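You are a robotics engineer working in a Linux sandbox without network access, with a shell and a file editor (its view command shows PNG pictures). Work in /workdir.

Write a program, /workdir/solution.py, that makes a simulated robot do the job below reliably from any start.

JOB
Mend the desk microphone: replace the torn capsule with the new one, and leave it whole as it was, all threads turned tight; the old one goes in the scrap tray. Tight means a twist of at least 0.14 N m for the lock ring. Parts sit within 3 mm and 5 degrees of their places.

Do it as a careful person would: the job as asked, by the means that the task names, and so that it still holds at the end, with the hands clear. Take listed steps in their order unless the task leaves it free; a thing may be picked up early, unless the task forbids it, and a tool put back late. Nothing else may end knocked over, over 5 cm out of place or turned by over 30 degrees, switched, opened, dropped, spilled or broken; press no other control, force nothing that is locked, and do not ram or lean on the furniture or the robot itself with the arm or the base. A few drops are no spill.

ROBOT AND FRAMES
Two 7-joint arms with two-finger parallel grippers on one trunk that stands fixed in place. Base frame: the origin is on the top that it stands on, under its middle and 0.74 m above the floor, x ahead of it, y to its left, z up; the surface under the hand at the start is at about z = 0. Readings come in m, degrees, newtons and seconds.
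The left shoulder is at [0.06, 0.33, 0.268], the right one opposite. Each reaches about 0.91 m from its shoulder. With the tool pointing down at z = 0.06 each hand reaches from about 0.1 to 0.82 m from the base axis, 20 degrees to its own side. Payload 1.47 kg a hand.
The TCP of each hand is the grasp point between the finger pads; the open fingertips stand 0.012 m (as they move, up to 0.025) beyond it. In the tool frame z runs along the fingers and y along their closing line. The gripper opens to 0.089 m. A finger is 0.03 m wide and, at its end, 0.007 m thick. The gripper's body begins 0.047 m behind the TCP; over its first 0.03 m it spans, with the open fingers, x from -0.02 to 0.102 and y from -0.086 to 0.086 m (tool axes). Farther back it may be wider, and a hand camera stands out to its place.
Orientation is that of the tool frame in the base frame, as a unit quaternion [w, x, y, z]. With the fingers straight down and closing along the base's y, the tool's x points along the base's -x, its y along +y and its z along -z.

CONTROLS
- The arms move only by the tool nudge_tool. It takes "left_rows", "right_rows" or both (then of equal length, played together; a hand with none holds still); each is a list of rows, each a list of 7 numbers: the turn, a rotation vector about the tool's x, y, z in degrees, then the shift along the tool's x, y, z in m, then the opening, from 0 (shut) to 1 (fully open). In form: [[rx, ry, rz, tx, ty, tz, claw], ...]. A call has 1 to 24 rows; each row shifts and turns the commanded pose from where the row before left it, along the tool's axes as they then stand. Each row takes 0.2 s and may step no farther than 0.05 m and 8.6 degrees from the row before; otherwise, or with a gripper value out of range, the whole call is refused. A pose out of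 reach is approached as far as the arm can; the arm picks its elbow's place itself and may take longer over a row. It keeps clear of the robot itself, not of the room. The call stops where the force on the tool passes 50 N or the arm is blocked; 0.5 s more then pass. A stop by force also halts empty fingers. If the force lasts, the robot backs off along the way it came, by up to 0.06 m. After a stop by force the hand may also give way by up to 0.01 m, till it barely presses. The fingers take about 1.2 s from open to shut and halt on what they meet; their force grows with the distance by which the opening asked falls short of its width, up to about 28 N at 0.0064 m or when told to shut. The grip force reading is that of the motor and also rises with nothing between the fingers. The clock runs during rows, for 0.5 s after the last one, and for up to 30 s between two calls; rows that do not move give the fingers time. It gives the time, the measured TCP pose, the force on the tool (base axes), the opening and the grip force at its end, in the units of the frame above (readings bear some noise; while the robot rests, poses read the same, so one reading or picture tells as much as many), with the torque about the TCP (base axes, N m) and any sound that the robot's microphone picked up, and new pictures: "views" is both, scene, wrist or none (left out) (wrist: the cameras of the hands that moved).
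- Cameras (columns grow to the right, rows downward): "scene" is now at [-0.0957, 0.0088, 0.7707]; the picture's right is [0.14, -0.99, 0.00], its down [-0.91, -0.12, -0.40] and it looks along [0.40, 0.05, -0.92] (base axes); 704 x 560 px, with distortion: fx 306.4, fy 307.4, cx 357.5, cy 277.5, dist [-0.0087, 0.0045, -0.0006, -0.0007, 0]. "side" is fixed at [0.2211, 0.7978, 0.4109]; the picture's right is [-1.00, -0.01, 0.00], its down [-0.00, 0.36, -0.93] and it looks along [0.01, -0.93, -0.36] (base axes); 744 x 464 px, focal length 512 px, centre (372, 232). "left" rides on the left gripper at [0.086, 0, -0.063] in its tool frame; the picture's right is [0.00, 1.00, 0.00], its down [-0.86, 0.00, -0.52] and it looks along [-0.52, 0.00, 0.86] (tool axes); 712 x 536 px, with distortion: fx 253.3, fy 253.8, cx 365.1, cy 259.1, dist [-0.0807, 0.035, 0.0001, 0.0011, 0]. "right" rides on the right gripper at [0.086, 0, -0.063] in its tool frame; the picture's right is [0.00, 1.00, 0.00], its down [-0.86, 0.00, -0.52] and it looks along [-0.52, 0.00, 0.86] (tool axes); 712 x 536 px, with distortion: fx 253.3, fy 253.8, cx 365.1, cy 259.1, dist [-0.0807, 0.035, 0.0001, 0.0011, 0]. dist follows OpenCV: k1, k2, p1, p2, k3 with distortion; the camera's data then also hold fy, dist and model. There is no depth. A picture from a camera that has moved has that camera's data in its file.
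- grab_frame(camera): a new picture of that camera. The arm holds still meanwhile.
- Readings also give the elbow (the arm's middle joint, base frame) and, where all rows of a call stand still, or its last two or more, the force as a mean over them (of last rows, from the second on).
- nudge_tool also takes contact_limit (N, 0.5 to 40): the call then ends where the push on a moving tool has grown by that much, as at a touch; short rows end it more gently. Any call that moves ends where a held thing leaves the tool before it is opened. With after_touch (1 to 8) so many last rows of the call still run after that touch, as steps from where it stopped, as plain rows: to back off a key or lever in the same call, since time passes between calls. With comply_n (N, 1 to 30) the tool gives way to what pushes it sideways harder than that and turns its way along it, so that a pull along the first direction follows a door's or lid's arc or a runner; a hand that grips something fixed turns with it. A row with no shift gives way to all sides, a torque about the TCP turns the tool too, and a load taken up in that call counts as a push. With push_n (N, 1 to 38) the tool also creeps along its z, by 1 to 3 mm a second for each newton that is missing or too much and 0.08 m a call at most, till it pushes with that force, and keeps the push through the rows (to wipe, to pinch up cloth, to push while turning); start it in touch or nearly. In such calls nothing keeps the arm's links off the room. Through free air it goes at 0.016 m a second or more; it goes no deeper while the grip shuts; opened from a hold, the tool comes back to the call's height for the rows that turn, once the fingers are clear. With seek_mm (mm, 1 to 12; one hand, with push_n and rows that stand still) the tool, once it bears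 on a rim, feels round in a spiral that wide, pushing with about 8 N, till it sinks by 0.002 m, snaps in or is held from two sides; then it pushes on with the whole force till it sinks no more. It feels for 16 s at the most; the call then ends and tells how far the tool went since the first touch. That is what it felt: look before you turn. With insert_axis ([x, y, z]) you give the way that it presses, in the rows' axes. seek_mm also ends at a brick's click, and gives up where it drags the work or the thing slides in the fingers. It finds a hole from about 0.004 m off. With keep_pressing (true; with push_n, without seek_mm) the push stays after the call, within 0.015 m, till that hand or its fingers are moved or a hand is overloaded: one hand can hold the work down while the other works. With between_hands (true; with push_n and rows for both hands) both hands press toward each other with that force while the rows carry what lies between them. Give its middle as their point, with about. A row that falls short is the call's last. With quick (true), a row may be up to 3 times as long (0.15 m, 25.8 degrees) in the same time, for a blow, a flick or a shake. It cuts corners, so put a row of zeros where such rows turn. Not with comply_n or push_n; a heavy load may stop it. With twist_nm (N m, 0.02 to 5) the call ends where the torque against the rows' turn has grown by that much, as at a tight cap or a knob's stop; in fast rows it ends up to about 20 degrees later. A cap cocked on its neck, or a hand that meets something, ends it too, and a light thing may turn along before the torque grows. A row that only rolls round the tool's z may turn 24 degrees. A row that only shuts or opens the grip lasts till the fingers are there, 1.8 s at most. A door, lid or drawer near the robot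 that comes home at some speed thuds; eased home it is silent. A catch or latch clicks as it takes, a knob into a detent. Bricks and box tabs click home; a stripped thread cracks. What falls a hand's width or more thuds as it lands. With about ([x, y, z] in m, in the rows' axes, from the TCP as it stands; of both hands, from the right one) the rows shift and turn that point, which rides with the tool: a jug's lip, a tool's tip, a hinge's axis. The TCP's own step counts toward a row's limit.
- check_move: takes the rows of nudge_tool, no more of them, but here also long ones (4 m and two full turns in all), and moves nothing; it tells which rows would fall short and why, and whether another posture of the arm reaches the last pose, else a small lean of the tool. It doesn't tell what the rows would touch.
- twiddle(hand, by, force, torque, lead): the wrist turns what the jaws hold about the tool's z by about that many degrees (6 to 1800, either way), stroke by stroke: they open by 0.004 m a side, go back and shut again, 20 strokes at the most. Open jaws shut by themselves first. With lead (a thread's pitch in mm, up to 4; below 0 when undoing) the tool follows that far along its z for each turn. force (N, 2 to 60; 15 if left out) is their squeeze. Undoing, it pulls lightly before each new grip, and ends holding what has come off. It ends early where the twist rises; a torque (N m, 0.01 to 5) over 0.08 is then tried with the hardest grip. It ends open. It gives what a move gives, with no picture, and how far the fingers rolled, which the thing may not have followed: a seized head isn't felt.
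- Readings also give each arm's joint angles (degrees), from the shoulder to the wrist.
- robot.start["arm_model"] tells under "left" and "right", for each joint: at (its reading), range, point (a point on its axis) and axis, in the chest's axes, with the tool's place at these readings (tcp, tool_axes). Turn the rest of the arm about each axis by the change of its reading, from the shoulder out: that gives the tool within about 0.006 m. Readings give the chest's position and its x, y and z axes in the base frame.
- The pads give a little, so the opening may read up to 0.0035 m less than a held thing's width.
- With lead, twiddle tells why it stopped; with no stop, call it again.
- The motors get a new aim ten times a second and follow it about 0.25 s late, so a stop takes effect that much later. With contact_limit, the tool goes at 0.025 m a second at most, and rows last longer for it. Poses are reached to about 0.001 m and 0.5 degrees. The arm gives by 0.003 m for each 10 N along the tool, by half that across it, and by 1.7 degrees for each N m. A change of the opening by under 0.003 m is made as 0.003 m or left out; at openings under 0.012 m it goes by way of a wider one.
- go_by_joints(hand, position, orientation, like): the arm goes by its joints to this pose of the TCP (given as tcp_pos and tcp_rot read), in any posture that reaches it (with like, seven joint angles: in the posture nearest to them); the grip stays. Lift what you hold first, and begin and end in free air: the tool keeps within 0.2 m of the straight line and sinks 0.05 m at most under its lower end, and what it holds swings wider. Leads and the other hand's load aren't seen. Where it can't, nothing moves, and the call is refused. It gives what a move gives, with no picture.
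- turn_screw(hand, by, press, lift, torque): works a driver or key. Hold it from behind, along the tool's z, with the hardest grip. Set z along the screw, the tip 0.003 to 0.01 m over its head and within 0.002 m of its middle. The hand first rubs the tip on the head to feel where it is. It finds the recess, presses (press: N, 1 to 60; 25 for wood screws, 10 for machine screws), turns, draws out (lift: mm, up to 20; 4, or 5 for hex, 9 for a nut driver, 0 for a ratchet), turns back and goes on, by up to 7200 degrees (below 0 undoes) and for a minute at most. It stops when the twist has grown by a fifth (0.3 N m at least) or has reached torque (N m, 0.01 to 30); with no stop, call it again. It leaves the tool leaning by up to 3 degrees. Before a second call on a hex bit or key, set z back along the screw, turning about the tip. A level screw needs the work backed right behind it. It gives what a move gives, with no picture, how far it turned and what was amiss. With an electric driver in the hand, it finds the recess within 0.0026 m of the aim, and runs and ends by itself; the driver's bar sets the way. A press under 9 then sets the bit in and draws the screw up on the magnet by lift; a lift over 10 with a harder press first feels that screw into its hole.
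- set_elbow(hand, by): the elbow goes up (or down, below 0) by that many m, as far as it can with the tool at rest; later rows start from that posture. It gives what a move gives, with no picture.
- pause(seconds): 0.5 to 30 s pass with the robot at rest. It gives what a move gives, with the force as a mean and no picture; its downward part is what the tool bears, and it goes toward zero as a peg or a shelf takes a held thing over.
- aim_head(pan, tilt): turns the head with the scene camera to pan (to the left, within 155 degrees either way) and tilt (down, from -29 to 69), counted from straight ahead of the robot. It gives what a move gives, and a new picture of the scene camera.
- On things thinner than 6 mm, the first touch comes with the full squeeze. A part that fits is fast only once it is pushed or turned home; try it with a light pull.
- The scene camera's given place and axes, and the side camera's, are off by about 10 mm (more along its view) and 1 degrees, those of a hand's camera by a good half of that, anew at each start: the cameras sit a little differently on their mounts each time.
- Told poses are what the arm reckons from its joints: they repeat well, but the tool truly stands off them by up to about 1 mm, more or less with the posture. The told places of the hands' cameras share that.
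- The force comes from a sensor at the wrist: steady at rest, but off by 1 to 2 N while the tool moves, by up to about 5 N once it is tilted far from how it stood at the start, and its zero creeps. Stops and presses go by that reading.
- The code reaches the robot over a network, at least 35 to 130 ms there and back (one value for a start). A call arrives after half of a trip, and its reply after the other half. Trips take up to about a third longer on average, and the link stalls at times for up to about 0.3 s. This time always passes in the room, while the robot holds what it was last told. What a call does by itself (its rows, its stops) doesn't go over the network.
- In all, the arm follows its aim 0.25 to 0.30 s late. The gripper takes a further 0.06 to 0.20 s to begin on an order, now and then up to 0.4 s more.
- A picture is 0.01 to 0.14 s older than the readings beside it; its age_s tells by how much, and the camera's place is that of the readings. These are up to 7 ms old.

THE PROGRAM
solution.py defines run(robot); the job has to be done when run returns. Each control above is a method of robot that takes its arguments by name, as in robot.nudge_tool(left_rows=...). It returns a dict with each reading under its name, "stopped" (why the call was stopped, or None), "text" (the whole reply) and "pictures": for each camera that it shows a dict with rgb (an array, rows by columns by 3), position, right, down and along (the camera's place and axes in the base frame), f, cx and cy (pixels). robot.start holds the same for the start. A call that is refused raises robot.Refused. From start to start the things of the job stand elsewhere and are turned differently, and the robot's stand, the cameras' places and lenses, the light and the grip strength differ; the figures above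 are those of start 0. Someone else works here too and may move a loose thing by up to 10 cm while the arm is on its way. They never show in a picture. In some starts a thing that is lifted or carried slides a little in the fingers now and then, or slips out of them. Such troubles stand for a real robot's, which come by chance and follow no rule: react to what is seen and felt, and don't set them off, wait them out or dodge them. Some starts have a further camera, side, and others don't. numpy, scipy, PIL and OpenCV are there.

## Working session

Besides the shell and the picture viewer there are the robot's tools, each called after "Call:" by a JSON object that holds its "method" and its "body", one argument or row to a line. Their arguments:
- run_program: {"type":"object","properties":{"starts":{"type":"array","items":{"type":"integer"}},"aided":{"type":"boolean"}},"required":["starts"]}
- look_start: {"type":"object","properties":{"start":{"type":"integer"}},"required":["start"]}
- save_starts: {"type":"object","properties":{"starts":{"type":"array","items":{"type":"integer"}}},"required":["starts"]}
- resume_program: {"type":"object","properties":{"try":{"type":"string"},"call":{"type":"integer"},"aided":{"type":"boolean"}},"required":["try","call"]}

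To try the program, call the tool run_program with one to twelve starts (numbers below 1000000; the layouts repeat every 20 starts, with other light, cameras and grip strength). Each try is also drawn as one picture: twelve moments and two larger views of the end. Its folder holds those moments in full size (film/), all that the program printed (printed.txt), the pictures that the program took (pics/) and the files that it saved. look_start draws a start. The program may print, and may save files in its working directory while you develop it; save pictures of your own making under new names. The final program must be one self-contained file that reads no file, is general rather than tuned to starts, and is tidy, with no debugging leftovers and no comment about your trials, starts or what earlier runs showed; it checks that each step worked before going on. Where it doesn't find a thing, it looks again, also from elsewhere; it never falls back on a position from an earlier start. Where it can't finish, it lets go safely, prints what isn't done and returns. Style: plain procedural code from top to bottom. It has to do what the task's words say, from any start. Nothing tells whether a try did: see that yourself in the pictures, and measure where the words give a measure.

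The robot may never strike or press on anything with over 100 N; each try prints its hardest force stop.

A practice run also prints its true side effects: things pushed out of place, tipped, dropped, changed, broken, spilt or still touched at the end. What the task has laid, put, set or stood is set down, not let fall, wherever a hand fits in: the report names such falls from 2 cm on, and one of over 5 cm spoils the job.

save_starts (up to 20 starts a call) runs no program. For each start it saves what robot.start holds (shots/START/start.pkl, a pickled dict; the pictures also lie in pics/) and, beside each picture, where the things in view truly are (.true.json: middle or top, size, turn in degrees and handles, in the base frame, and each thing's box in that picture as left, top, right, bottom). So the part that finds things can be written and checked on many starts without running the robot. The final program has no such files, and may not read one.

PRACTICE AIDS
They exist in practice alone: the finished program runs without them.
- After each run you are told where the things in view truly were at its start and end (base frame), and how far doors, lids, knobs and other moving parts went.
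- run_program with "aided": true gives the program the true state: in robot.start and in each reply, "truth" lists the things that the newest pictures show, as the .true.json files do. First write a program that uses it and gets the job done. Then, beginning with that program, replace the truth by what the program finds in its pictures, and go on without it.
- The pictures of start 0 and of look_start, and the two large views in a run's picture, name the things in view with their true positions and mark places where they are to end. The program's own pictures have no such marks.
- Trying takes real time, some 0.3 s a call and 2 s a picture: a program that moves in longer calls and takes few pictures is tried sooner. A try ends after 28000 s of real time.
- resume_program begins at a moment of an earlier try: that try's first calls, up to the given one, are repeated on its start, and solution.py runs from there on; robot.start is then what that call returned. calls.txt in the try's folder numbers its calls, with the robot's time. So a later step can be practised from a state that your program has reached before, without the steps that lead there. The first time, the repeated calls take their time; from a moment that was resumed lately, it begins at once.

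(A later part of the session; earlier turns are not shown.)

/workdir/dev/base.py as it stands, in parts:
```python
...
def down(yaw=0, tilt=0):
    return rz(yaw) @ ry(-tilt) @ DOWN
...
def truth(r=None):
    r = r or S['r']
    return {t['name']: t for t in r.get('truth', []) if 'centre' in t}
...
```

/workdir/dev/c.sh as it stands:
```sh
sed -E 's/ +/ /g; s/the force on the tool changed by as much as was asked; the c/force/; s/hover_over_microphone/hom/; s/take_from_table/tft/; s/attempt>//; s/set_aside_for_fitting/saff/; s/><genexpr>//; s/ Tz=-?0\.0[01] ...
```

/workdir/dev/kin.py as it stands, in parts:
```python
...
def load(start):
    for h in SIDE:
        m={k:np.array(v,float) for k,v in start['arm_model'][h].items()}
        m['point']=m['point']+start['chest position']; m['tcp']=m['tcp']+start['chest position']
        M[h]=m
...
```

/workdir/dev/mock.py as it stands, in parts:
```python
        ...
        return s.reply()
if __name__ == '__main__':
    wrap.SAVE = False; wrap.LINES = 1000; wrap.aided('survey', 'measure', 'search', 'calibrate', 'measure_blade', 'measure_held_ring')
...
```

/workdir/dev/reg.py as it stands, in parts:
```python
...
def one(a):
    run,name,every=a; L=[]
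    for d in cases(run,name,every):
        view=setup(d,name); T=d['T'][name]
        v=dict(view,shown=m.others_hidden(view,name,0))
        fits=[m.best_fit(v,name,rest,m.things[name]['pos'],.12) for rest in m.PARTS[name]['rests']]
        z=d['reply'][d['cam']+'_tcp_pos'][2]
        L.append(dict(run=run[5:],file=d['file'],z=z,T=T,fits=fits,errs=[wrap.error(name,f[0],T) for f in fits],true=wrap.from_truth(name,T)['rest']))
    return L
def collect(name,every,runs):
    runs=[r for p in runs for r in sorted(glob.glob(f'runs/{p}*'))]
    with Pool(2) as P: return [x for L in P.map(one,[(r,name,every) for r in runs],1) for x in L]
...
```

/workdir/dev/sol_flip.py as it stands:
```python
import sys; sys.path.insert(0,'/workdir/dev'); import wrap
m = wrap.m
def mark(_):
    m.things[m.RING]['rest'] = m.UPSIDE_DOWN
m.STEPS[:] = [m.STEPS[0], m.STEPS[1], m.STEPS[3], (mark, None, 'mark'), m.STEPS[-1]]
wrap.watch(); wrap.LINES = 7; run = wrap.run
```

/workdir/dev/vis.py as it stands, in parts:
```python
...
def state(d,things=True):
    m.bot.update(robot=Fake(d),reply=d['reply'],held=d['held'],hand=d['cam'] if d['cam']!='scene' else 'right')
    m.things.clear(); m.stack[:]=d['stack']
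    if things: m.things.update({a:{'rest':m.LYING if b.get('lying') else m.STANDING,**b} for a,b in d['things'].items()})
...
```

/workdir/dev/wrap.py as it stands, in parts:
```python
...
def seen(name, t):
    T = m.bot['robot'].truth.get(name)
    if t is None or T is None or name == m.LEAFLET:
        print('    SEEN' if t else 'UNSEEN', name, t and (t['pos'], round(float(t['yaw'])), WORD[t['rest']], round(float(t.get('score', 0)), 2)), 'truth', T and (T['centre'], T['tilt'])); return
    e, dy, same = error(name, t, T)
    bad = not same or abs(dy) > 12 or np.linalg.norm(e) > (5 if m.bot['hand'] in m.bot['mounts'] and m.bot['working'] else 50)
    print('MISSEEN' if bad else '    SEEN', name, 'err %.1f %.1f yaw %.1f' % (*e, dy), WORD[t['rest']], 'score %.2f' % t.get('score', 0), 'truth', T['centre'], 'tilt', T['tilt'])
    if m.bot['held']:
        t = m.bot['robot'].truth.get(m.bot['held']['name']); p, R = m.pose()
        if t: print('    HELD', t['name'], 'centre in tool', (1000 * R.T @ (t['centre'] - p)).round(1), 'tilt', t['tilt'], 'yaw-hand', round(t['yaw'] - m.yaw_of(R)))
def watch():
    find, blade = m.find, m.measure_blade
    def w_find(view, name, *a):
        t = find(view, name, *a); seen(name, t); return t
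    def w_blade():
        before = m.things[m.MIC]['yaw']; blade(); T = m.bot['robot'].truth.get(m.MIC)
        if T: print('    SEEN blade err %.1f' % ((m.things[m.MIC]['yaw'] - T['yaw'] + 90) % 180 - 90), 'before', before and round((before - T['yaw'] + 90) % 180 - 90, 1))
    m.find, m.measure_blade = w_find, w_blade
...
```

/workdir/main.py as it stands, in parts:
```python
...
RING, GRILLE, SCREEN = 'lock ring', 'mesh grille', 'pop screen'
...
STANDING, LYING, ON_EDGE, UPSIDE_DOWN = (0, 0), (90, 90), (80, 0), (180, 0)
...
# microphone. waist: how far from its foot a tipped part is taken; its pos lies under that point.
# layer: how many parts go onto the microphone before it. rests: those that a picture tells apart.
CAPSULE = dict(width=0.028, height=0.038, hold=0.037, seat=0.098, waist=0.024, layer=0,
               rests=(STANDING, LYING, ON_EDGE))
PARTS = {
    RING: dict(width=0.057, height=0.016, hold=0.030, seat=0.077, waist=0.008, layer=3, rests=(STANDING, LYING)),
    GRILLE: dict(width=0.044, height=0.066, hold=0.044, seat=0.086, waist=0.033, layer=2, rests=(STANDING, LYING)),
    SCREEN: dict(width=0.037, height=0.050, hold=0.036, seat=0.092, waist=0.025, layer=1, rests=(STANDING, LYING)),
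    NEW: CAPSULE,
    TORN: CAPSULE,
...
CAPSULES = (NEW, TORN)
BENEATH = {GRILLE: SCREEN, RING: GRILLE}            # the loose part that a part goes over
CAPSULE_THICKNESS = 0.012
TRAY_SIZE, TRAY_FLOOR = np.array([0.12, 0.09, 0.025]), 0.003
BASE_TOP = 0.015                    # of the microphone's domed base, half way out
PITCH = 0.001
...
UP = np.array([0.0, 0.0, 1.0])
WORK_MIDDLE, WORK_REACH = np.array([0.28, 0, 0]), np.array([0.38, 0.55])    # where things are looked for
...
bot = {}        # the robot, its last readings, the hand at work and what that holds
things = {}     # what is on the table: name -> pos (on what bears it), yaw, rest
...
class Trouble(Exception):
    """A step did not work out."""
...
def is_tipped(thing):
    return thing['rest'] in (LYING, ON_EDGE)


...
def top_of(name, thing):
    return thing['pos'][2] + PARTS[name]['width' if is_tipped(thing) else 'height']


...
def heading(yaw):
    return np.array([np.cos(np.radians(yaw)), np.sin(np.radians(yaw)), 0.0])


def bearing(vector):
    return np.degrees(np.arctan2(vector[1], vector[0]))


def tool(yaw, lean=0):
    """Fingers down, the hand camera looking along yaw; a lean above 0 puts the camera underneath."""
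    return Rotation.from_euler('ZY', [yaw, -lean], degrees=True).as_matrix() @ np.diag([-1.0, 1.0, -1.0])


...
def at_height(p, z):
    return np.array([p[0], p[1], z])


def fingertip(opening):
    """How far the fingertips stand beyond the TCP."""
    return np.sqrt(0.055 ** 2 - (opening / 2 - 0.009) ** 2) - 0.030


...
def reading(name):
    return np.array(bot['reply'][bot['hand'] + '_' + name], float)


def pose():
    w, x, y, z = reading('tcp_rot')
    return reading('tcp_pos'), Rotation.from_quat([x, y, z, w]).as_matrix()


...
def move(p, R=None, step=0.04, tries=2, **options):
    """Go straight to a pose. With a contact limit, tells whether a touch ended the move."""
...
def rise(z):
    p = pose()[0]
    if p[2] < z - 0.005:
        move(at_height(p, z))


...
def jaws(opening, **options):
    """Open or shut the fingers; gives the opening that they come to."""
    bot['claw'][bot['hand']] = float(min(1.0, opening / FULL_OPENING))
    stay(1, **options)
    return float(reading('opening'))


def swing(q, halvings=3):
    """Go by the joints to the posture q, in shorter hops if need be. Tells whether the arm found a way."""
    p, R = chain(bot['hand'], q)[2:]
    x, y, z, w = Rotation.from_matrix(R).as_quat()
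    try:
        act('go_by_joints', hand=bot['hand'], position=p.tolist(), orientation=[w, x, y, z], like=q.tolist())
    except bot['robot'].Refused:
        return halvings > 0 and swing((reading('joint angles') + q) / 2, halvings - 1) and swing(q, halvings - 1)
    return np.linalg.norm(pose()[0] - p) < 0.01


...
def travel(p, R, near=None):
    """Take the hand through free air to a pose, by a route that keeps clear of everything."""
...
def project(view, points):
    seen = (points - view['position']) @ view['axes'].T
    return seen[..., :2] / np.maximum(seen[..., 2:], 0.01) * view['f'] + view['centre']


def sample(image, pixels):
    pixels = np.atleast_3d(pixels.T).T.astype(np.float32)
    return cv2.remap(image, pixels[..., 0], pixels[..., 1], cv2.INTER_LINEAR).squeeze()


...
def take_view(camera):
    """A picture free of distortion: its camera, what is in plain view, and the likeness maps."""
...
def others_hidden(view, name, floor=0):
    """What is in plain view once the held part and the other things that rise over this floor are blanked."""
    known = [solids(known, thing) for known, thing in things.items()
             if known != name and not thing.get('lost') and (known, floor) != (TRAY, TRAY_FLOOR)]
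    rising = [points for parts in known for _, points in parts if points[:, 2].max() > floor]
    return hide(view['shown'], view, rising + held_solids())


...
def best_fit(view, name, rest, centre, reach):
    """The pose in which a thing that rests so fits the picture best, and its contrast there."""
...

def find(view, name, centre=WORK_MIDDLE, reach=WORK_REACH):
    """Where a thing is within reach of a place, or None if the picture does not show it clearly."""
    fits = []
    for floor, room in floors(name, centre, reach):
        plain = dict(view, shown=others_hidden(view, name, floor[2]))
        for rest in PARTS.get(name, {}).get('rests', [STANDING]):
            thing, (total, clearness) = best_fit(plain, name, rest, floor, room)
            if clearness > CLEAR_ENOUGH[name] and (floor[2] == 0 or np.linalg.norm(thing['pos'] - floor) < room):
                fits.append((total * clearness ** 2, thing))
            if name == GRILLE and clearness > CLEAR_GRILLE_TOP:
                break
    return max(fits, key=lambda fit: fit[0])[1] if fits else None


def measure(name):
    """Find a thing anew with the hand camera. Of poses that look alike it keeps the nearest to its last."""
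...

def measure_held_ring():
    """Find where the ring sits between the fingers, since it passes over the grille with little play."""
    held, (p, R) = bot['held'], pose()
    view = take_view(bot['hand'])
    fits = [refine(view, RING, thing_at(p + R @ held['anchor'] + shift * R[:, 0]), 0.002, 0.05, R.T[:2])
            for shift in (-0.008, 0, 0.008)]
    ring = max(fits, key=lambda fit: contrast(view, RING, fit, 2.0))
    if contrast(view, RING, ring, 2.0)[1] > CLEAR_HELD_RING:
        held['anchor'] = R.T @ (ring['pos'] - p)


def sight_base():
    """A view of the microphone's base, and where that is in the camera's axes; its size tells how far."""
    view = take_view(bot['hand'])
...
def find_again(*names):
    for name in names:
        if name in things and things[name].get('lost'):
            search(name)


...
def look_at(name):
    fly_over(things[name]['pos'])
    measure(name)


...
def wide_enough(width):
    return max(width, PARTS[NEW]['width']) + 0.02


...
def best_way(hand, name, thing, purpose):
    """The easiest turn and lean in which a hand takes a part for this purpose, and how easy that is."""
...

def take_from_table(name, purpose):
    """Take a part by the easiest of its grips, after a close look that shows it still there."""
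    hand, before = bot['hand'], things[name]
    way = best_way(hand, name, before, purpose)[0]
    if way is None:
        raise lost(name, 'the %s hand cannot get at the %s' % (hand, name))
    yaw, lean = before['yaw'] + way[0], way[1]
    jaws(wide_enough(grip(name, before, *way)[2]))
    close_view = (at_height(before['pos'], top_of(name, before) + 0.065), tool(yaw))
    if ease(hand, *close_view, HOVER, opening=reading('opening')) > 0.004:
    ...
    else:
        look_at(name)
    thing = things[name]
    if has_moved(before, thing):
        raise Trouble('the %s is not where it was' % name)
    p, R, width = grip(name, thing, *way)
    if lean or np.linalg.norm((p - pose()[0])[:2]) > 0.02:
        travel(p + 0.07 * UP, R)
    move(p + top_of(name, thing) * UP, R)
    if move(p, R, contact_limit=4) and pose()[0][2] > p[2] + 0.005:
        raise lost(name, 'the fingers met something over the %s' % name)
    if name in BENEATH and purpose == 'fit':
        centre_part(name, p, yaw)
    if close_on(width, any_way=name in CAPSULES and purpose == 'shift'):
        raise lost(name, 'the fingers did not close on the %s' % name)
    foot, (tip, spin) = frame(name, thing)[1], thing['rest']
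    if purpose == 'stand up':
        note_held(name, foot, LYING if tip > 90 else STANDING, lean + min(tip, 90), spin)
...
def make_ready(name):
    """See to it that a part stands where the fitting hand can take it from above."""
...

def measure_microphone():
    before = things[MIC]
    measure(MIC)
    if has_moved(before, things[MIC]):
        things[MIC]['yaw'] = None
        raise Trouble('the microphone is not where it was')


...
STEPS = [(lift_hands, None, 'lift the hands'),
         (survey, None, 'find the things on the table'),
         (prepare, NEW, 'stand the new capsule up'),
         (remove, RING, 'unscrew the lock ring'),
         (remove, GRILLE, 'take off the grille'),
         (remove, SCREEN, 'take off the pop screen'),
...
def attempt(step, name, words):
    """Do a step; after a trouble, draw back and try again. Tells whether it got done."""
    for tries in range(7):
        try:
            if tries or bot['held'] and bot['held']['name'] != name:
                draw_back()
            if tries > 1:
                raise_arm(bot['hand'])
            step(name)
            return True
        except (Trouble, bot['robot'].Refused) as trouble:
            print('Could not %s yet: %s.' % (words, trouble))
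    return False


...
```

View /workdir/my/a.png

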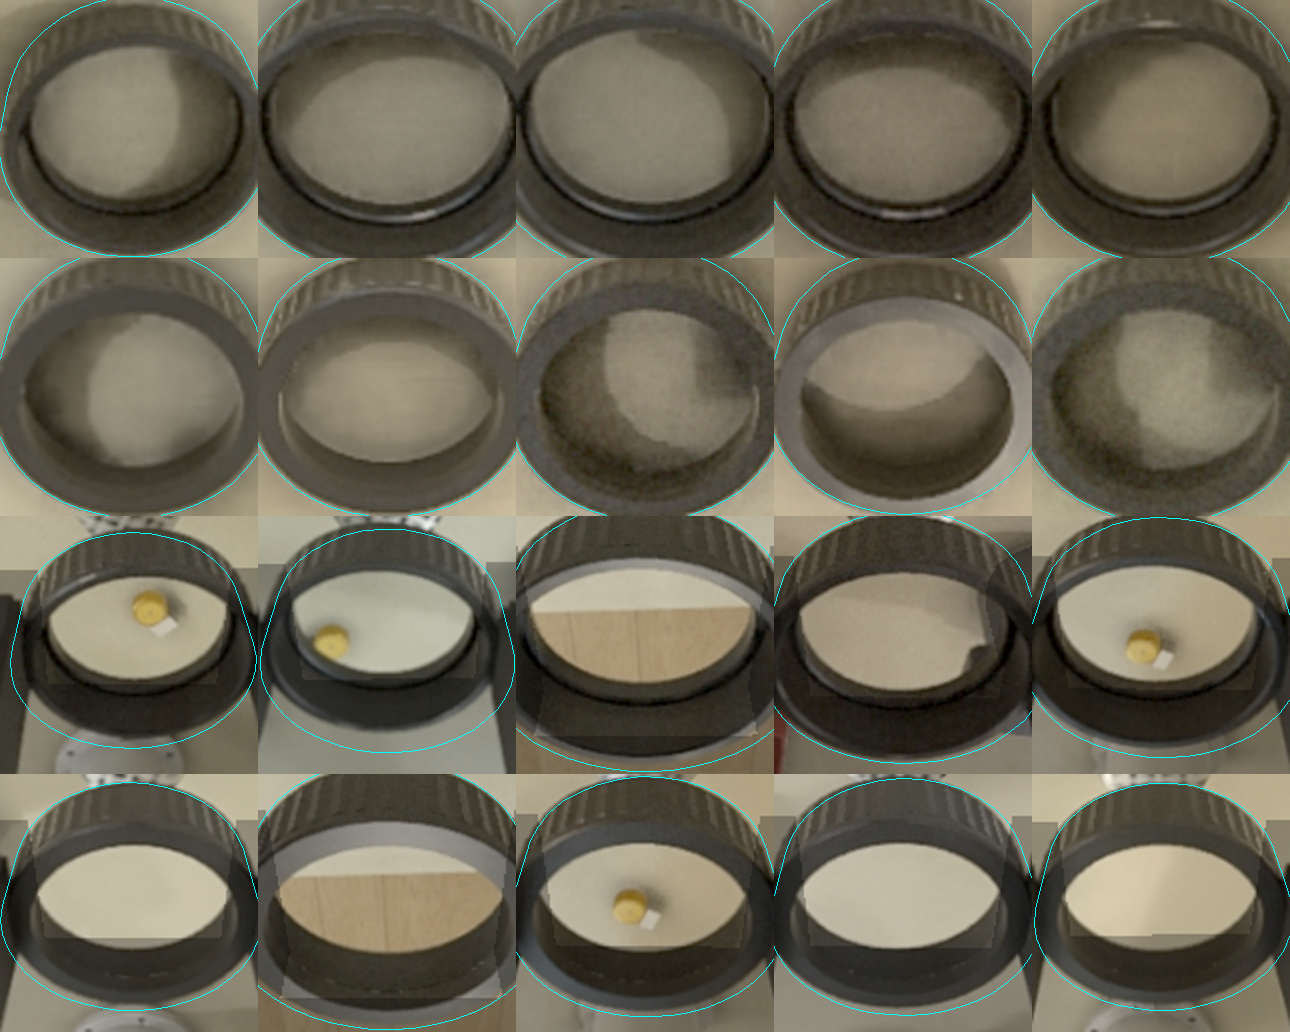

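```bash
cd /workdir && cp main.py dev/main_v11a.py && python3 - <<'EOF'
s = open('main.py').read()
def sub(a, b):
    global s
    assert s.count(a) == 1, (s.count(a), a)
    s = s.replace(a, b)
sub('''def take_from_table(name, purpose):
''', '''def lip_is_down(pos):
    """Whether the ring lies upside down. Fingers spread in its mouth open wider there than within its lip."""
    jaws(0)
    move(at_height(pos, 0.06))
    move(at_height(pos, 0.009 + fingertip(0.02)), contact_limit=4)
    spread = jaws(0.04)
    jaws(0)
    rise(0.06)
    jaws(wide_enough(PARTS[RING]['width']))
    return spread > SPREAD_IN_LIP + 0.003


def take_from_table(name, purpose):
''')
sub("""    move(p + top_of(name, thing) * UP, R)
""", """    if (name, purpose) == (RING, 'fit') and name in bot['fallen'] | bot['offered'] and lip_is_down(p):
        thing['rest'] = UPSIDE_DOWN
        raise Trouble('the %s is upside down' % name)
    move(p + top_of(name, thing) * UP, R)
""")
sub("""CAPSULE_THICKNESS = 0.012
""", """CAPSULE_THICKNESS = 0.012
SPREAD_IN_LIP = 0.02                # how far the fingers open within the ring's inner lip
""")
sub("for tries in range(7):", "for tries in range(10):")
open('main.py', 'w').write(s)
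EOF
cat > solution.py <<'EOF'
import sys; sys.path.insert(0,'/workdir/dev'); import wrap
m = wrap.m
def probe(_):
    for turn in range(3):
        m.look_at(m.RING)
        t = m.things[m.RING]; yaw = t['yaw'] + m.best_way(m.bot['hand'], m.RING, t, 'shift')[0][0]
        m.travel(m.at_height(t['pos'], 0.081), m.tool(yaw)); m.measure(m.RING); pos = m.things[m.RING]['pos']
        for depth in (0.011, 0.008):
            m.jaws(0); m.move(m.at_height(pos, 0.06)); hit = m.move(m.at_height(pos, depth + m.fingertip(0.02)), contact_limit=4)
            a = m.jaws(0.04); g = m.reading('grip_force'); b = m.jaws(0.04); m.jaws(0); m.rise(0.06)
            print('SPREAD tilt', m.bot['robot'].truth[m.RING]['tilt'], 'depth', depth, hit, a, b, g)
        m.jaws(0.077); m.rise(0.081); m.measure(m.RING)
        if turn == 1: break
        m.things[m.RING]['rest'] = m.UPSIDE_DOWN
        m.attempt(lambda n: (m.find_again(n), m.make_ready(n)), m.RING, 'turn over')
m.STEPS[:] = [m.STEPS[0], m.STEPS[1], m.STEPS[3], (probe, None, 'probe')]
wrap.watch(); wrap.LINES = 9; run = wrap.run
EOF
```

```text
(no output)
```

Call:
{"method": "run_program", "body": {
  "starts": [435,441,444],
  "aided": true
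}}

```text
start 435: the program ran to its end; ended at 235 s after 148 calls; force stops 0; side effects: none; picture: runs/055_start435/film.png
truly, at the start (base frame, m): microphone body middle [0.241, -0.019, 0.053], turned -143.0 degrees; mesh grille middle [0.241, -0.019, 0.119], turned -143.0 degrees; new capsule middle [0.12, -0.21, 0.007], turned -144.0 degrees; lock ring middle [0.241, -0.019, 0.085], turned -143.0 degrees; scrap tray top [0.225, 0.23, 0.003], turned -90.0 degrees; microphone leaflet middle [0.506, 0.084, 0.133], turned -90.0 degrees; scrap tray middle [0.225, 0.23, 0.013], turned -90.0 degrees
truly, at the end (base frame, m): microphone body middle [0.241, -0.019, 0.053], turned -143.0 degrees; mesh grille middle [0.241, -0.02, 0.119], turned -142.0 degrees; new capsule middle [0.12, -0.21, 0.007], turned -144.0 degrees; lock ring middle [0.349, -0.267, 0.008], turned -153.0 degrees; scrap tray top [0.225, 0.23, 0.003], turned -90.0 degrees; lint free wipes box middle [0.295, -0.63, 0.03], turned -81.0 degrees; microphone leaflet middle [0.506, 0.084, 0.133], turned -90.0 degrees
       ~~~~~~~^^^^^^^^^^^
  File "/workdir/main.py", line 1506, in attempt
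    step(name)
    ~~~~^^^^^^
  File "solution.py", line 11, in probe
    print('SPREAD tilt', m.bot['robot'].truth[m.RING]['tilt'], 'depth', depth, hit, a, b, g)
                         ~~~~~~~~~~~~~~~~~~~~^^^^^^^^
KeyError: 'lock ring'
END calls 148 clock 234 cpu 6

start 441: the program ran to its end; ended at 222 s after 146 calls; force stops 0; side effects: none; picture: runs/055_start441/film.png
truly, at the start (base frame, m): microphone body middle [0.241, 0.013, 0.053], turned -142.0 degrees; mesh grille middle [0.241, 0.013, 0.119], turned -142.0 degrees; new capsule middle [0.179, -0.162, 0.007], turned -166.0 degrees; lock ring middle [0.241, 0.013, 0.085], turned -142.0 degrees; scrap tray top [0.225, 0.28, 0.003], turned -90.0 degrees; microphone leaflet middle [0.449, 0.048, 0.133], turned -89.0 degrees; scrap tray middle [0.225, 0.28, 0.013], turned -90.0 degrees
truly, at the end (base frame, m): microphone body middle [0.241, 0.013, 0.053], turned -142.0 degrees; mesh grille middle [0.241, 0.013, 0.119], turned -142.0 degrees; new capsule middle [0.179, -0.162, 0.007], turned -166.0 degrees; lock ring middle [0.35, -0.268, 0.008], turned -22.0 degrees; scrap tray top [0.225, 0.28, 0.003], turned -90.0 degrees
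SPREAD tilt 0 depth 0.011 False 0.0409 0.0409 0.1
SPREAD tilt 0 depth 0.008 False 0.0409 0.0409 0.1
SPREAD tilt 180 depth 0.011 False 0.0403 0.0403 0.1
SPREAD tilt 180 depth 0.008 False 0.0403 0.0403 0.0
The microphone is mended.
END calls 146 clock 222 cpu 6

start 444: the program ran to its end; ended at 229 s after 148 calls; force stops 0; side effects: none; picture: runs/055_start444/film.png
truly, at the start (base frame, m): microphone body middle [0.196, -0.138, 0.053], turned -103.0 degrees; mesh grille middle [0.196, -0.138, 0.119], turned -103.0 degrees; new capsule middle [0.189, 0.084, 0.007], turned -43.0 degrees; lock ring middle [0.196, -0.138, 0.085], turned -103.0 degrees; scrap tray top [0.275, 0.18, 0.003], turned -90.0 degrees; microphone leaflet middle [0.55, -0.126, 0.133], turned -107.0 degrees; scrap tray middle [0.275, 0.18, 0.013], turned -90.0 degrees
truly, at the end (base frame, m): microphone body middle [0.196, -0.138, 0.053], turned -103.0 degrees; mesh grille middle [0.196, -0.138, 0.119], turned -103.0 degrees; new capsule middle [0.189, 0.084, 0.007], turned -43.0 degrees; lock ring middle [0.351, -0.03, 0.008], turned 21.0 degrees; scrap tray top [0.275, 0.18, 0.003], turned -90.0 degrees
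SPREAD tilt 0 depth 0.011 False 0.0408 0.0408 0.0
SPREAD tilt 0 depth 0.008 False 0.0413 0.0413 0.2
SPREAD tilt 180 depth 0.011 False 0.0405 0.0405 0.1
SPREAD tilt 180 depth 0.008 False 0.0405 0.0405 0.0
The microphone is mended.
END calls 148 clock 229 cpu 5
```

```bash
cd /workdir; grep -B9 -A1 -m1 SPREAD runs/055_start441/log.txt | sh dev/c.sh 150; grep -h 'lock ring' runs/055_start435/log.txt | tail -6 | sh dev/c.sh 150; grep -h 'Could not' runs/055*/log.txt
```

```text
70 [121] r travel>swing p=[0.2312 0.1503 0.08 ] y=-110 op=0.0808 
 SEEN lock ring err 1.2 2.7 yaw 0.0 score 0.00 truth [0.23, 0.149, 0.008] tilt 0
72 [123] r jaws p=[0.2312 0.1504 0.0803] y=-110 op=0.0 
73 [124] r move p=[0.2312 0.1519 0.0604] y=-110 op=0.0 
74 [126] r move contact_limit=4 p=[0.2312 0.1518 0.0359] y=-110 op=0.0 
75 [127] r jaws p=[0.2312 0.1517 0.0359] y=-110 op=0.0409 
76 [128] r jaws p=[0.2312 0.1518 0.0359] y=-110 op=0.0409 
77 [129] r jaws p=[0.2313 0.1517 0.0358] y=-110 op=0.0 
78 [130] r rise>move p=[0.2315 0.1515 0.0608] y=-110 op=0.0 
SPREAD tilt 0 depth 0.011 False 0.0409 0.0409 0.1
79 [131] r jaws p=[0.2315 0.1516 0.0607] y=-110 op=0.0 
 SEEN lock ring err 0.1 0.9 yaw -0.2 lying score 0.00 truth [0.348, -0.242, 0.029] tilt 90
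 SEEN lock ring err -1.0 1.5 yaw 1.1 lying score 0.00 truth [0.348, -0.242, 0.029] tilt 90
 SEEN lock ring (array([ 0.3505, -0.2683, 0. ]), 0, '', 0.0) truth None
 SEEN lock ring (array([ 0.3504, -0.2684, 0. ]), 0, '', 0.0) truth None
 SEEN lock ring (array([ 0.349 , -0.2676, 0. ]), 0, '', 0.0) truth None
KeyError: 'lock ring'
Could not unscrew the lock ring yet: the lock ring slipped out of the fingers.
```

```bash
cd /workdir && cp dev/main_v11a.py main.py && sed -i 's/for tries in range(7):/for tries in range(10):/' main.py && cat > dev/lip.py <<'EOF'
"""Offline test of telling which way up the held ring is."""
import sys,glob,copy; sys.path.insert(0,'/workdir/dev'); import reg; from reg import *
def edge(view, pos, yaw, z):
    radii = np.arange(0.018, 0.029, 0.00025)
    pts = np.array([[pos + r * m.heading(yaw + t) + z * m.UP for r in radii] for t in range(-40, 41, 5)])
    d = m.sample(view['steel'], m.project(view, pts)).mean(axis=0)
    step = d[6:] - d[:-6]
    return 1000 * radii[3 + step.argmax()], step.max()
def one(a):
    L = []; seen = False
    for d in data.load(a[0]):
        if not d['held'] or d['held']['name'] != m.RING or 'measure_microphone' not in d['where'] or 'mounts' not in d: continue
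        T = d['T'].get(m.RING)
        if not T: continue
        d['held'] = {'rest': m.STANDING, **copy.deepcopy(d['held'])}
        state(d); m.bot['mounts'] = d['mounts']; view = m.take_view(d['cam']); p, R = m.pose()
        verdict = m.measure_held_ring(); pos = p + R @ m.bot['held']['anchor']; toward = m.bearing(view['position'] - pos)
        L.append((d['file'], T['tilt'], edge(view, pos, toward, .016), edge(view, pos, toward + 180, 0), (1000 * R.T @ (T['centre'] - p)).round(1), m.bot['held']['rest']))
    return L
reg.one = one
if __name__ == '__main__':
    R = collect(None, 1, sys.argv[1:]); pickle.dump(R, open('/tmp/lip.pkl', 'wb'))
    up = sorted((r for r in R if r[1] < 90), key=lambda r: -r[2][0]); down = [r for r in R if r[1] > 90]
    print(len(up), 'upright; near edge', np.percentile([r[2][0] for r in up], [0, 10, 50, 90, 100]), 'far', np.percentile([r[3][0] for r in up], [0, 10, 50, 90, 100]), 'called down', sum(r[5] != m.STANDING for r in up))
    for r in up[:6] + down: print(r[0][5:], r[1], 'near %.2f (%.2f) far %.2f (%.2f)' % (*r[2], *r[3]), r[4], r[5])
EOF
time python3 dev/lip.py 054 052 051 049 044 043 042 041 040 039 038 037 036
```

```text
57 upright; near edge [23.25 23.5  23.75 24.   24.25] far [24.25 24.5  24.75 25.25 26.  ] called down 0
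044_start228/pics/357_right.png 0 near 24.25 (0.34) far 24.25 (0.31) [ 2.4 -0.2 22.6] (0, 0)
049_start209/pics/264_right.png 0 near 24.00 (0.51) far 24.75 (0.35) [-1.7  0.  22. ] (0, 0)
049_start288/pics/365_right.png 0 near 24.00 (0.27) far 24.75 (0.37) [-0.4 -0.1 21.7] (0, 0)
044_start208/pics/355_right.png 0 near 24.00 (0.26) far 24.75 (0.34) [-2.2  0.  21.9] (0, 0)
044_start208/pics/384_right.png 0 near 24.00 (0.27) far 24.50 (0.35) [-0.1  0.7 21.8] (0, 0)
044_start210/pics/267_left.png 0 near 24.00 (0.45) far 24.75 (0.38) [ 1.5  0.2 22.6] (0, 0)
054_start421/pics/137_right.png 180 near 26.50 (0.52) far 21.75 (0.43) [-1.3  0.3 22.3] (0, 0)
054_start424/pics/144_left.png 179 near 26.75 (0.45) far 19.25 (0.45) [-0.2  0.1 25.3] (0, 0)
054_start428/pics/190_right.png 180 near 26.50 (0.34) far 21.75 (0.41) [ 0.1 -0.4 22.1] (0, 0)
054_start430/pics/116_left.png 179 near 26.50 (0.45) far 22.00 (0.53) [ 0.5  0.3 21.3] (0, 0)
054_start435/pics/141_right.png 179 near 26.50 (0.46) far 22.25 (0.43) [ 0.3  0.1 22.3] (0, 0)
real	0m44.530s
user	1m20.161s
sys	0m3.898s
```

```bash
cd /workdir && python3 - <<'EOF'
s = open('main.py').read()
def sub(a, b):
    global s
    assert s.count(a) == 1, (s.count(a), a)
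    s = s.replace(a, b)
sub('''def measure_held_ring():
''', '''def hole_radius(view, middle, yaw):
    """How far from this point on the ring's axis, level and toward yaw, its hole ends in the picture."""
    radii = np.arange(0.018, 0.029, 0.00025)
    rays = np.array([heading(yaw + turn) for turn in range(-40, 41, 5)])
    steel = sample(view['steel'], project(view, middle + radii[:, None, None] * rays)).mean(axis=1)
    return radii[3 + (steel[6:] - steel[:-6]).argmax()]


def lip_is_down(view, foot):
    """Seen aslant, the ring's hole ends at its upper rim on the near side and at its lower rim on the far side.
    The narrower of the two has the inner lip, which belongs at the top."""
    near = bearing(view['position'] - foot)
    upper, lower = hole_radius(view, foot + PARTS[RING]['height'] * UP, near), hole_radius(view, foot, near + 180)
    return upper - 0.001 > MEAN_BORE_RADIUS > lower + 0.001


def measure_held_ring():
''')
sub('''    """Find where the ring sits between the fingers, since it passes over the grille with little play."""
''', '''    """Find where the ring sits between the fingers, since it passes over the grille with little play;
    after a mishap, also which way up it is."""
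''')
sub("""        held['anchor'] = R.T @ (ring['pos'] - p)
""", """        held['anchor'] = R.T @ (ring['pos'] - p)
    if RING in bot['fallen'] | bot['offered'] and lip_is_down(view, ring['pos']):
        held['rest'] = UPSIDE_DOWN
        raise Trouble('the lock ring is upside down')
""")
sub("""CAPSULE_THICKNESS = 0.012
""", """CAPSULE_THICKNESS = 0.012
MEAN_BORE_RADIUS = 0.0243           # of the ring, between that of its lip and that of its thread
""")
open('main.py', 'w').write(s)
s = open('dev/lip.py').read()
s = s.replace("        verdict = m.measure_held_ring(); pos", "        m.bot.update(offered={m.RING})\n        try: m.measure_held_ring()\n        except m.Trouble: pass\n        pos")
open('dev/lip.py', 'w').write(s)
EOF
python3 dev/lip.py 054 052 051 049 044 043 | cut -c1-150
python3 dev/reg.py RING 1 054 055 | grep 't 90\|t 89\|t 91'
cat > /tmp/false.py <<'EOF'
import sys; sys.path.insert(0,'/workdir/dev'); import reg; from reg import *
def one(a):
    L = []
    for d in data.load(a[0])[::a[2]]:
        if d['cam'] == 'scene' or d['cam'] not in d.get('mounts', {}) or d['held'] or m.RING not in d['stack'] and not (m.RING in d['T'] and d['T'][m.RING]['centre'][2] > .06): continue
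        state(d); m.bot['mounts'] = d['mounts']; view = m.take_view(d['cam']); v = dict(view, shown=m.others_hidden(view, m.RING, 0))
        f = [m.best_fit(v, m.RING, rest, m.at_height(m.pose()[0], 0), .2) for rest in (m.STANDING, m.LYING)]
        L.append((d['file'][5:], [round(float(x[1][1]), 2) for x in f], f[1][0]['pos'].round(2)))
    return L
reg.one = one
R = collect(None, 1, ['054']) + collect(None, 2, ['051'])
for k in (0, 1): print(np.percentile([r[1][k] for r in R], [50, 90, 97, 100]), len(R))
for r in sorted(R, key=lambda r: -r[1][1])[:8]: print(r)
EOF
python3 /tmp/false.py
```

```text
57 upright; near edge [23.25 23.5  23.75 24.   24.25] far [24.25 24.5  24.75 25.25 26.  ] called down 0
044_start228/pics/357_right.png 0 near 24.25 (0.34) far 24.25 (0.31) [ 2.4 -0.2 22.6] (0, 0)
049_start209/pics/264_right.png 0 near 24.00 (0.51) far 24.75 (0.35) [-1.7  0.  22. ] (0, 0)
049_start288/pics/365_right.png 0 near 24.00 (0.27) far 24.75 (0.37) [-0.4 -0.1 21.7] (0, 0)
044_start208/pics/355_right.png 0 near 24.00 (0.26) far 24.75 (0.34) [-2.2  0.  21.9] (0, 0)
044_start208/pics/384_right.png 0 near 24.00 (0.27) far 24.50 (0.35) [-0.1  0.7 21.8] (0, 0)
044_start210/pics/267_left.png 0 near 24.00 (0.45) far 24.75 (0.38) [ 1.5  0.2 22.6] (0, 0)
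054_start421/pics/137_right.png 180 near 26.50 (0.52) far 21.75 (0.43) [-1.3  0.3 22.3] (180, 0)
054_start424/pics/144_left.png 179 near 26.75 (0.45) far 19.25 (0.45) [-0.2  0.1 25.3] (180, 0)
054_start428/pics/190_right.png 180 near 26.50 (0.34) far 21.75 (0.41) [ 0.1 -0.4 22.1] (180, 0)
054_start430/pics/116_left.png 179 near 26.50 (0.45) far 22.00 (0.53) [ 0.5  0.3 21.3] (180, 0)
054_start435/pics/141_right.png 179 near 26.50 (0.46) far 22.25 (0.43) [ 0.3  0.1 22.3] (180, 0)
054421 106 z0.22 t 90  17.2 0.10 e18.0 y  0 |  44.8 0.31 e 2.6 y  0
054421 110 z0.12 t 90  48.3 0.22 e10.7 y  0 |  68.0 0.30 e 3.3 y  1
054424 106 z0.21 t 90  17.8 0.11 e12.1 y  0 |  41.7 0.28 e 1.2 y -2
054424 110 z0.12 t 90  51.5 0.23 e11.4 y  0 |  70.1 0.30 e 1.2 y -1
054428 153 z0.21 t 90  26.2 0.14 e 7.0 y  0 |  51.7 0.31 e 1.0 y  1
054428 156 z0.12 t 90  69.9 0.27 e11.1 y  0 |  94.0 0.35 e 1.8 y  3
054428 233 z0.22 t 90  24.5 0.13 e 3.4 y  0 |  42.2 0.25 e 0.5 y  2
054428 236 z0.12 t 90  27.1 0.10 e18.1 y  0 |  48.6 0.26 e 0.3 y  0
054428 248 z0.22 t 90  19.8 0.11 e12.1 y  0 |  51.2 0.31 e 1.5 y  1
054428 251 z0.12 t 90  60.2 0.24 e 9.9 y  0 |  84.5 0.32 e 2.9 y  2
054435 106 z0.22 t 90  17.0 0.10 e15.2 y  0 |  48.3 0.33 e 1.6 y -0
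054435 110 z0.12 t 90  50.5 0.21 e 8.6 y  0 |  77.4 0.32 e 1.8 y  1
054435 182 z0.22 t 90  16.1 0.09 e14.2 y  0 |  48.5 0.32 e 1.0 y -0
054435 185 z0.12 t 90  48.4 0.20 e 9.1 y  0 |  82.5 0.34 e 2.1 y  1
055435 147 z0.22 t 90  16.3 0.09 e18.8 y  0 |  51.3 0.34 e 0.9 y  0
055435 151 z0.12 t 90  52.4 0.22 e 8.3 y  0 |  80.3 0.33 e 1.8 y  1
055441 129 z0.22 t 90  18.4 0.10 e16.2 y  0 |  44.6 0.30 e 1.0 y -0
055441 132 z0.12 t 90  50.8 0.21 e 9.7 y  0 |  79.0 0.33 e 1.4 y  1
055444 131 z0.21 t 90  19.0 0.11 e12.2 y  0 |  48.2 0.32 e 0.9 y -1
055444 135 z0.12 t 90  51.2 0.22 e 8.9 y  0 |  76.8 0.32 e 0.5 y -2
[0.08  0.209 0.26  0.26 ] 122
[0.1    0.28   0.3037 0.32  ] 122
('054_start430/pics/267_left.png', [0.26, 0.32], array([0.05, 0.05, 0.  ]))
('054_start430/pics/300_left.png', [0.26, 0.32], array([0.05, 0.05, 0.  ]))
('054_start421/pics/243_right.png', [0.1, 0.31], array([0.29, 0.27, 0.  ]))
('054_start430/pics/333_left.png', [0.08, 0.31], array([0.29, 0.19, 0.  ]))
('054_start430/pics/247_left.png', [0.24, 0.3], array([0.03, 0.04, 0.  ]))
('054_start430/pics/362_right.png', [0.09, 0.3], array([0.28, 0.25, 0.  ]))
('054_start421/pics/228_right.png', [0.09, 0.29], array([0.29, 0.3 , 0.  ]))
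('054_start421/pics/245_right.png', [0.09, 0.29], array([0.29, 0.3 , 0.  ]))
```

```bash
cd /workdir && python3 - <<'EOF'
s = open('main.py').read()
def sub(a, b):
    global s
    assert s.count(a) == 1, (s.count(a), a)
    s = s.replace(a, b)
sub("""# layer: how many parts go onto the microphone before it. rests: those that a picture tells apart.
CAPSULE = dict(width=0.028, height=0.038, hold=0.037, seat=0.098, waist=0.024, layer=0,
               rests=(STANDING, LYING, ON_EDGE))
""", """# layer: how many parts go onto the microphone before it.
CAPSULE = dict(width=0.028, height=0.038, hold=0.037, seat=0.098, waist=0.024, layer=0)
""")
assert s.count(", rests=(STANDING, LYING))") == 3
s = s.replace(", rests=(STANDING, LYING))", ")")
sub('''def find(view, name, centre=WORK_MIDDLE, reach=WORK_REACH):
''', '''def rests(name):
    """How a thing may rest, as far as its outline tells. The ring stays on its edge only if it was set so."""
    if name in CAPSULES:
        return [STANDING, LYING, ON_EDGE]
    if name in (GRILLE, SCREEN) or name == RING and is_tipped(things[RING]):
        return [STANDING, LYING]
    return [STANDING]


def find(view, name, centre=WORK_MIDDLE, reach=WORK_REACH):
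''')
sub("for rest in PARTS.get(name, {}).get('rests', [STANDING]):", "for rest in rests(name):")
open('main.py', 'w').write(s)
EOF
sed -i "s/m.PARTS\[name\]\['rests'\]/m.rests(name)/" dev/reg.py
sed -i "s/    m.things\[m.RING\]\['rest'\] = m.UPSIDE_DOWN/    m.things[m.RING]['rest'] = m.UPSIDE_DOWN; m.bot['fallen'].add(m.RING)/" dev/sol_flip.py
sed -i "s/wrap.LINES = 7/wrap.LINES = 6/" dev/sol_flip.py
sed -i "s/'score %.2f' % t.get('score', 0), //" dev/wrap.py
grep -n "rests" main.py; awk 'length > 120 {print FILENAME": "FNR": "length}' main.py; python3 dev/mock.py 0 && cp dev/sol_flip.py solution.py && cp main.py dev/main_v11.py
```

```text
13:# How a part rests: how far its axis is tipped toward its yaw, and how far it is spun about that axis.
434:    """Put a hand to work; the other one rests with its shoulder housing turned away from the table."""
485:    """How a thing is turned as it rests, and where its foot is."""
684:    """The pose in which a thing that rests so fits the picture best, and its contrast there."""
704:def rests(name):
718:        for rest in rests(name):
0 The microphone is mended.
END calls 274 clock 409 cpu 5
```

Call:
{"method": "run_program", "body": {
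  "starts": [421,424,430,432,433,436,439,446],
  "aided": true
}}

```text
start 421: the program ran to its end; ended at 399 s after 240 calls; force stops 0; side effects: none; picture: runs/056_start421/film.png
truly, at the start (base frame, m): microphone body middle [0.241, 0.013, 0.053], turned -142.0 degrees; mesh grille middle [0.241, 0.013, 0.119], turned -142.0 degrees; new capsule middle [0.179, -0.162, 0.007], turned -166.0 degrees; lock ring middle [0.241, 0.013, 0.085], turned -142.0 degrees; scrap tray top [0.225, 0.28, 0.003], turned -90.0 degrees; microphone leaflet middle [0.449, 0.048, 0.133], turned -89.0 degrees; scrap tray middle [0.225, 0.28, 0.013], turned -90.0 degrees
truly, at the end (base frame, m): microphone body middle [0.241, 0.013, 0.053], turned -142.0 degrees; mesh grille middle [0.24, 0.013, 0.119], turned -142.0 degrees; new capsule middle [0.179, -0.162, 0.007], turned -166.0 degrees; lock ring middle [0.241, 0.013, 0.085], turned 34.0 degrees; scrap tray top [0.225, 0.28, 0.003], turned -90.0 degrees
Could not screw the lock ring tight yet: the lock ring is upside down.
Could not screw the lock ring tight yet: the lock ring slipped out of the fingers.
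Could not screw the lock ring tight yet: the lock ring is upside down.
The microphone is mended.
END calls 240 clock 399 cpu 9

start 424: the program ran to its end; ended at 374 s after 225 calls; force stops 0; side effects: none; picture: runs/056_start424/film.png
truly, at the start (base frame, m): microphone body middle [0.196, -0.138, 0.053], turned -103.0 degrees; mesh grille middle [0.196, -0.138, 0.119], turned -103.0 degrees; new capsule middle [0.189, 0.084, 0.007], turned -43.0 degrees; lock ring middle [0.196, -0.138, 0.085], turned -103.0 degrees; scrap tray top [0.275, 0.18, 0.003], turned -90.0 degrees; microphone leaflet middle [0.55, -0.126, 0.133], turned -107.0 degrees; scrap tray middle [0.275, 0.18, 0.013], turned -90.0 degrees
truly, at the end (base frame, m): microphone body middle [0.194, -0.138, 0.053], turned -105.0 degrees; mesh grille middle [0.195, -0.137, 0.119], turned -39.0 degrees; new capsule middle [0.189, 0.084, 0.007], turned -43.0 degrees; lock ring middle [0.194, -0.138, 0.085], turned -79.0 degrees; scrap tray top [0.275, 0.18, 0.003], turned -90.0 degrees
Could not screw the lock ring tight yet: the lock ring is upside down.
The microphone is mended.
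END calls 225 clock 374 cpu 7

start 430: the program ran to its end; ended at 1474 s after 1014 calls; force stops 0; side effects: none; picture: runs/056_start430/film.png
truly, at the start (base frame, m): microphone body middle [0.135, -0.147, 0.053], turned -137.0 degrees; mesh grille middle [0.135, -0.147, 0.119], turned -137.0 degrees; new capsule middle [0.288, -0.053, 0.007], turned -36.0 degrees; lock ring middle [0.135, -0.147, 0.085], turned -137.0 degrees; scrap tray top [0.225, 0.23, 0.003], turned -90.0 degrees; microphone leaflet middle [0.46, 0.013, 0.133], turned -81.0 degrees; lint free wipes box middle [0.295, -0.63, 0.03], turned -81.0 degrees
truly, at the end (base frame, m): microphone body middle [0.135, -0.147, 0.053], turned -137.0 degrees; mesh grille middle [0.135, -0.148, 0.119], turned -139.0 degrees; new capsule middle [0.288, -0.053, 0.007], turned -36.0 degrees; lock ring middle [0.137, 0.002, 0.029], turned -36.0 degrees; scrap tray top [0.225, 0.23, 0.003], turned -90.0 degrees
UNSEEN lock ring None truth ([0.137, 0.002, 0.029], 90)
UNSEEN lock ring None truth ([0.137, 0.002, 0.029], 90)
UNSEEN lock ring None truth ([0.137, 0.002, 0.029], 90)
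Could not screw the lock ring tight yet: the lock ring is not on the microphone.
Not done: screw the lock ring tight.
END calls 1014 clock 1474 cpu 59

start 432: the program ran to its end; ended at 863 s after 594 calls; force stops 0; side effects: none; picture: runs/056_start432/film.png
truly, at the start (base frame, m): microphone body middle [0.052, 0.168, 0.053], turned -72.0 degrees; mesh grille middle [0.052, 0.168, 0.119], turned -72.0 degrees; new capsule middle [0.274, 0.077, 0.007], turned -116.0 degrees; lock ring middle [0.052, 0.168, 0.085], turned -72.0 degrees; scrap tray top [0.283, 0.194, 0.003], turned 67.0 degrees; microphone leaflet middle [0.501, 0.093, 0.133], turned -94.0 degrees; scrap tray middle [0.283, 0.194, 0.013], turned 67.0 degrees; silica gel box middle [0.295, 0.77, 0.03], turned -99.0 degrees
truly, at the end (base frame, m): microphone body middle [0.052, 0.168, 0.053], turned -73.0 degrees; mesh grille middle [0.053, 0.168, 0.119], turned -73.0 degrees; new capsule middle [0.274, 0.077, 0.007], turned -116.0 degrees; lock ring middle [0.052, 0.168, 0.085], turned 71.0 degrees; scrap tray top [0.283, 0.194, 0.003], turned 67.0 degrees
Could not screw the lock ring tight yet: the lock ring is not where it was.
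MISSEEN lock ring err -16.8 -3.8 yaw 0.0  truth [0.232, -0.033, 0.029] tilt 90
Could not screw the lock ring tight yet: the fingers did not close on the lock ring.
Could not screw the lock ring tight yet: the lock ring is upside down.
The microphone is mended.
END calls 594 clock 863 cpu 13

start 433: the program ran to its end; ended at 519 s after 286 calls; force stops 0; side effects: none; picture: runs/056_start433/film.png
truly, at the start (base frame, m): microphone body middle [0.165, -0.071, 0.053], turned -100.0 degrees; mesh grille middle [0.165, -0.071, 0.119], turned -100.0 degrees; new capsule middle [0.289, -0.315, 0.007], turned -130.0 degrees; lock ring middle [0.165, -0.071, 0.085], turned -100.0 degrees; scrap tray top [0.275, 0.18, 0.003], turned -90.0 degrees; microphone leaflet middle [0.537, -0.161, 0.133], turned -78.0 degrees; scrap tray middle [0.275, 0.18, 0.013], turned -90.0 degrees; lint free wipes box middle [0.345, -0.68, 0.03], turned -81.0 degrees
truly, at the end (base frame, m): microphone body middle [0.165, -0.071, 0.053], turned -100.0 degrees; mesh grille middle [0.165, -0.071, 0.119], turned -95.0 degrees; new capsule middle [0.289, -0.315, 0.007], turned -130.0 degrees; lock ring middle [0.165, -0.071, 0.085], turned -48.0 degrees; scrap tray top [0.275, 0.18, 0.003], turned -90.0 degrees
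MISSEEN new capsule err -11.8 20.5 yaw -84.3  truth [0.289, -0.315, 0.007] tilt 92
Could not screw the lock ring tight yet: the lock ring is upside down.
Could not screw the lock ring tight yet: the lock ring does not go onto its seat.
Could not screw the lock ring tight yet: the lock ring does not go onto its seat.
The microphone is mended.
END calls 286 clock 519 cpu 10

start 436: the program ran to its end; ended at 476 s after 274 calls; force stops 0; side effects: none; picture: runs/056_start436/film.png
truly, at the start (base frame, m): microphone body middle [0.211, -0.118, 0.053], turned -13.0 degrees; mesh grille middle [0.211, -0.118, 0.119], turned -13.0 degrees; new capsule middle [0.253, -0.245, 0.007], turned -19.0 degrees; lock ring middle [0.211, -0.118, 0.085], turned -13.0 degrees; scrap tray top [0.225, 0.23, 0.003], turned -90.0 degrees; microphone leaflet middle [0.469, 0.056, 0.133], turned -83.0 degrees; lint free wipes box middle [0.295, -0.63, 0.03], turned -81.0 degrees
truly, at the end (base frame, m): microphone body middle [0.211, -0.118, 0.053], turned -13.0 degrees; mesh grille middle [0.211, -0.118, 0.119], turned -7.0 degrees; new capsule middle [0.253, -0.245, 0.007], turned -19.0 degrees; lock ring middle [0.211, -0.118, 0.085], turned -62.0 degrees; scrap tray top [0.225, 0.23, 0.003], turned -90.0 degrees
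MISSEEN lock ring err -12.3 10.5 yaw 0.0  truth [0.233, 0.033, 0.029] tilt 90
Could not screw the lock ring tight yet: the lock ring does not go onto its seat.
Could not screw the lock ring tight yet: the lock ring is not where it was.
Could not screw the lock ring tight yet: the lock ring slipped out of the fingers.
The microphone is mended.
END calls 274 clock 476 cpu 9

start 439: the program ran to its end; ended at 1041 s after 652 calls; force stops 0; side effects: none; picture: runs/056_start439/film.png
truly, at the start (base frame, m): microphone body middle [0.333, -0.053, 0.053], turned -79.0 degrees; mesh grille middle [0.333, -0.053, 0.119], turned -79.0 degrees; new capsule middle [0.078, -0.129, 0.007], turned -89.0 degrees; lock ring middle [0.333, -0.053, 0.085], turned -79.0 degrees; scrap tray top [0.225, 0.13, 0.003], turned -90.0 degrees; microphone leaflet middle [0.553, -0.093, 0.133], turned -93.0 degrees; scrap tray middle [0.225, 0.13, 0.013], turned -90.0 degrees; silica gel box middle [0.295, 0.47, 0.03], turned -99.0 degrees
truly, at the end (base frame, m): microphone body middle [0.333, -0.054, 0.053], turned -79.0 degrees; mesh grille middle [0.333, -0.054, 0.119], turned -79.0 degrees; new capsule middle [0.078, -0.129, 0.007], turned -89.0 degrees; lock ring middle [0.328, -0.225, 0.028], turned -157.0 degrees; scrap tray top [0.225, 0.13, 0.003], turned -90.0 degrees
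MISSEEN lock ring err 6.4 -4.6 yaw 0.0  truth [0.328, -0.225, 0.028] tilt 90
MISSEEN lock ring err 3.4 -1.7 yaw 0.0  truth [0.328, -0.225, 0.028] tilt 90
UNSEEN lock ring None truth ([0.328, -0.225, 0.028], 90)
Could not screw the lock ring tight yet: the lock ring is not to be seen.
Not done: screw the lock ring tight.
END calls 652 clock 1041 cpu 34

start 446: the program ran to its end; ended at 409 s after 238 calls; force stops 0; side effects: none; picture: runs/056_start446/film.png
truly, at the start (base frame, m): microphone body middle [0.16, -0.041, 0.053], turned -61.0 degrees; mesh grille middle [0.16, -0.041, 0.119], turned -61.0 degrees; new capsule middle [0.216, -0.173, 0.007], turned -156.0 degrees; lock ring middle [0.16, -0.041, 0.085], turned -61.0 degrees; scrap tray top [0.225, 0.18, 0.003], turned -90.0 degrees; microphone leaflet middle [0.488, -0.167, 0.133], turned -73.0 degrees; scrap tray middle [0.225, 0.18, 0.013], turned -90.0 degrees
truly, at the end (base frame, m): microphone body middle [0.16, -0.041, 0.053], turned -62.0 degrees; mesh grille middle [0.16, -0.041, 0.119], turned -62.0 degrees; new capsule middle [0.216, -0.173, 0.007], turned -156.0 degrees; lock ring middle [0.16, -0.041, 0.085], turned -46.0 degrees; scrap tray top [0.225, 0.18, 0.003], turned -90.0 degrees
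Could not screw the lock ring tight yet: the lock ring is upside down.
The microphone is mended.
END calls 238 clock 408 cpu 9
```

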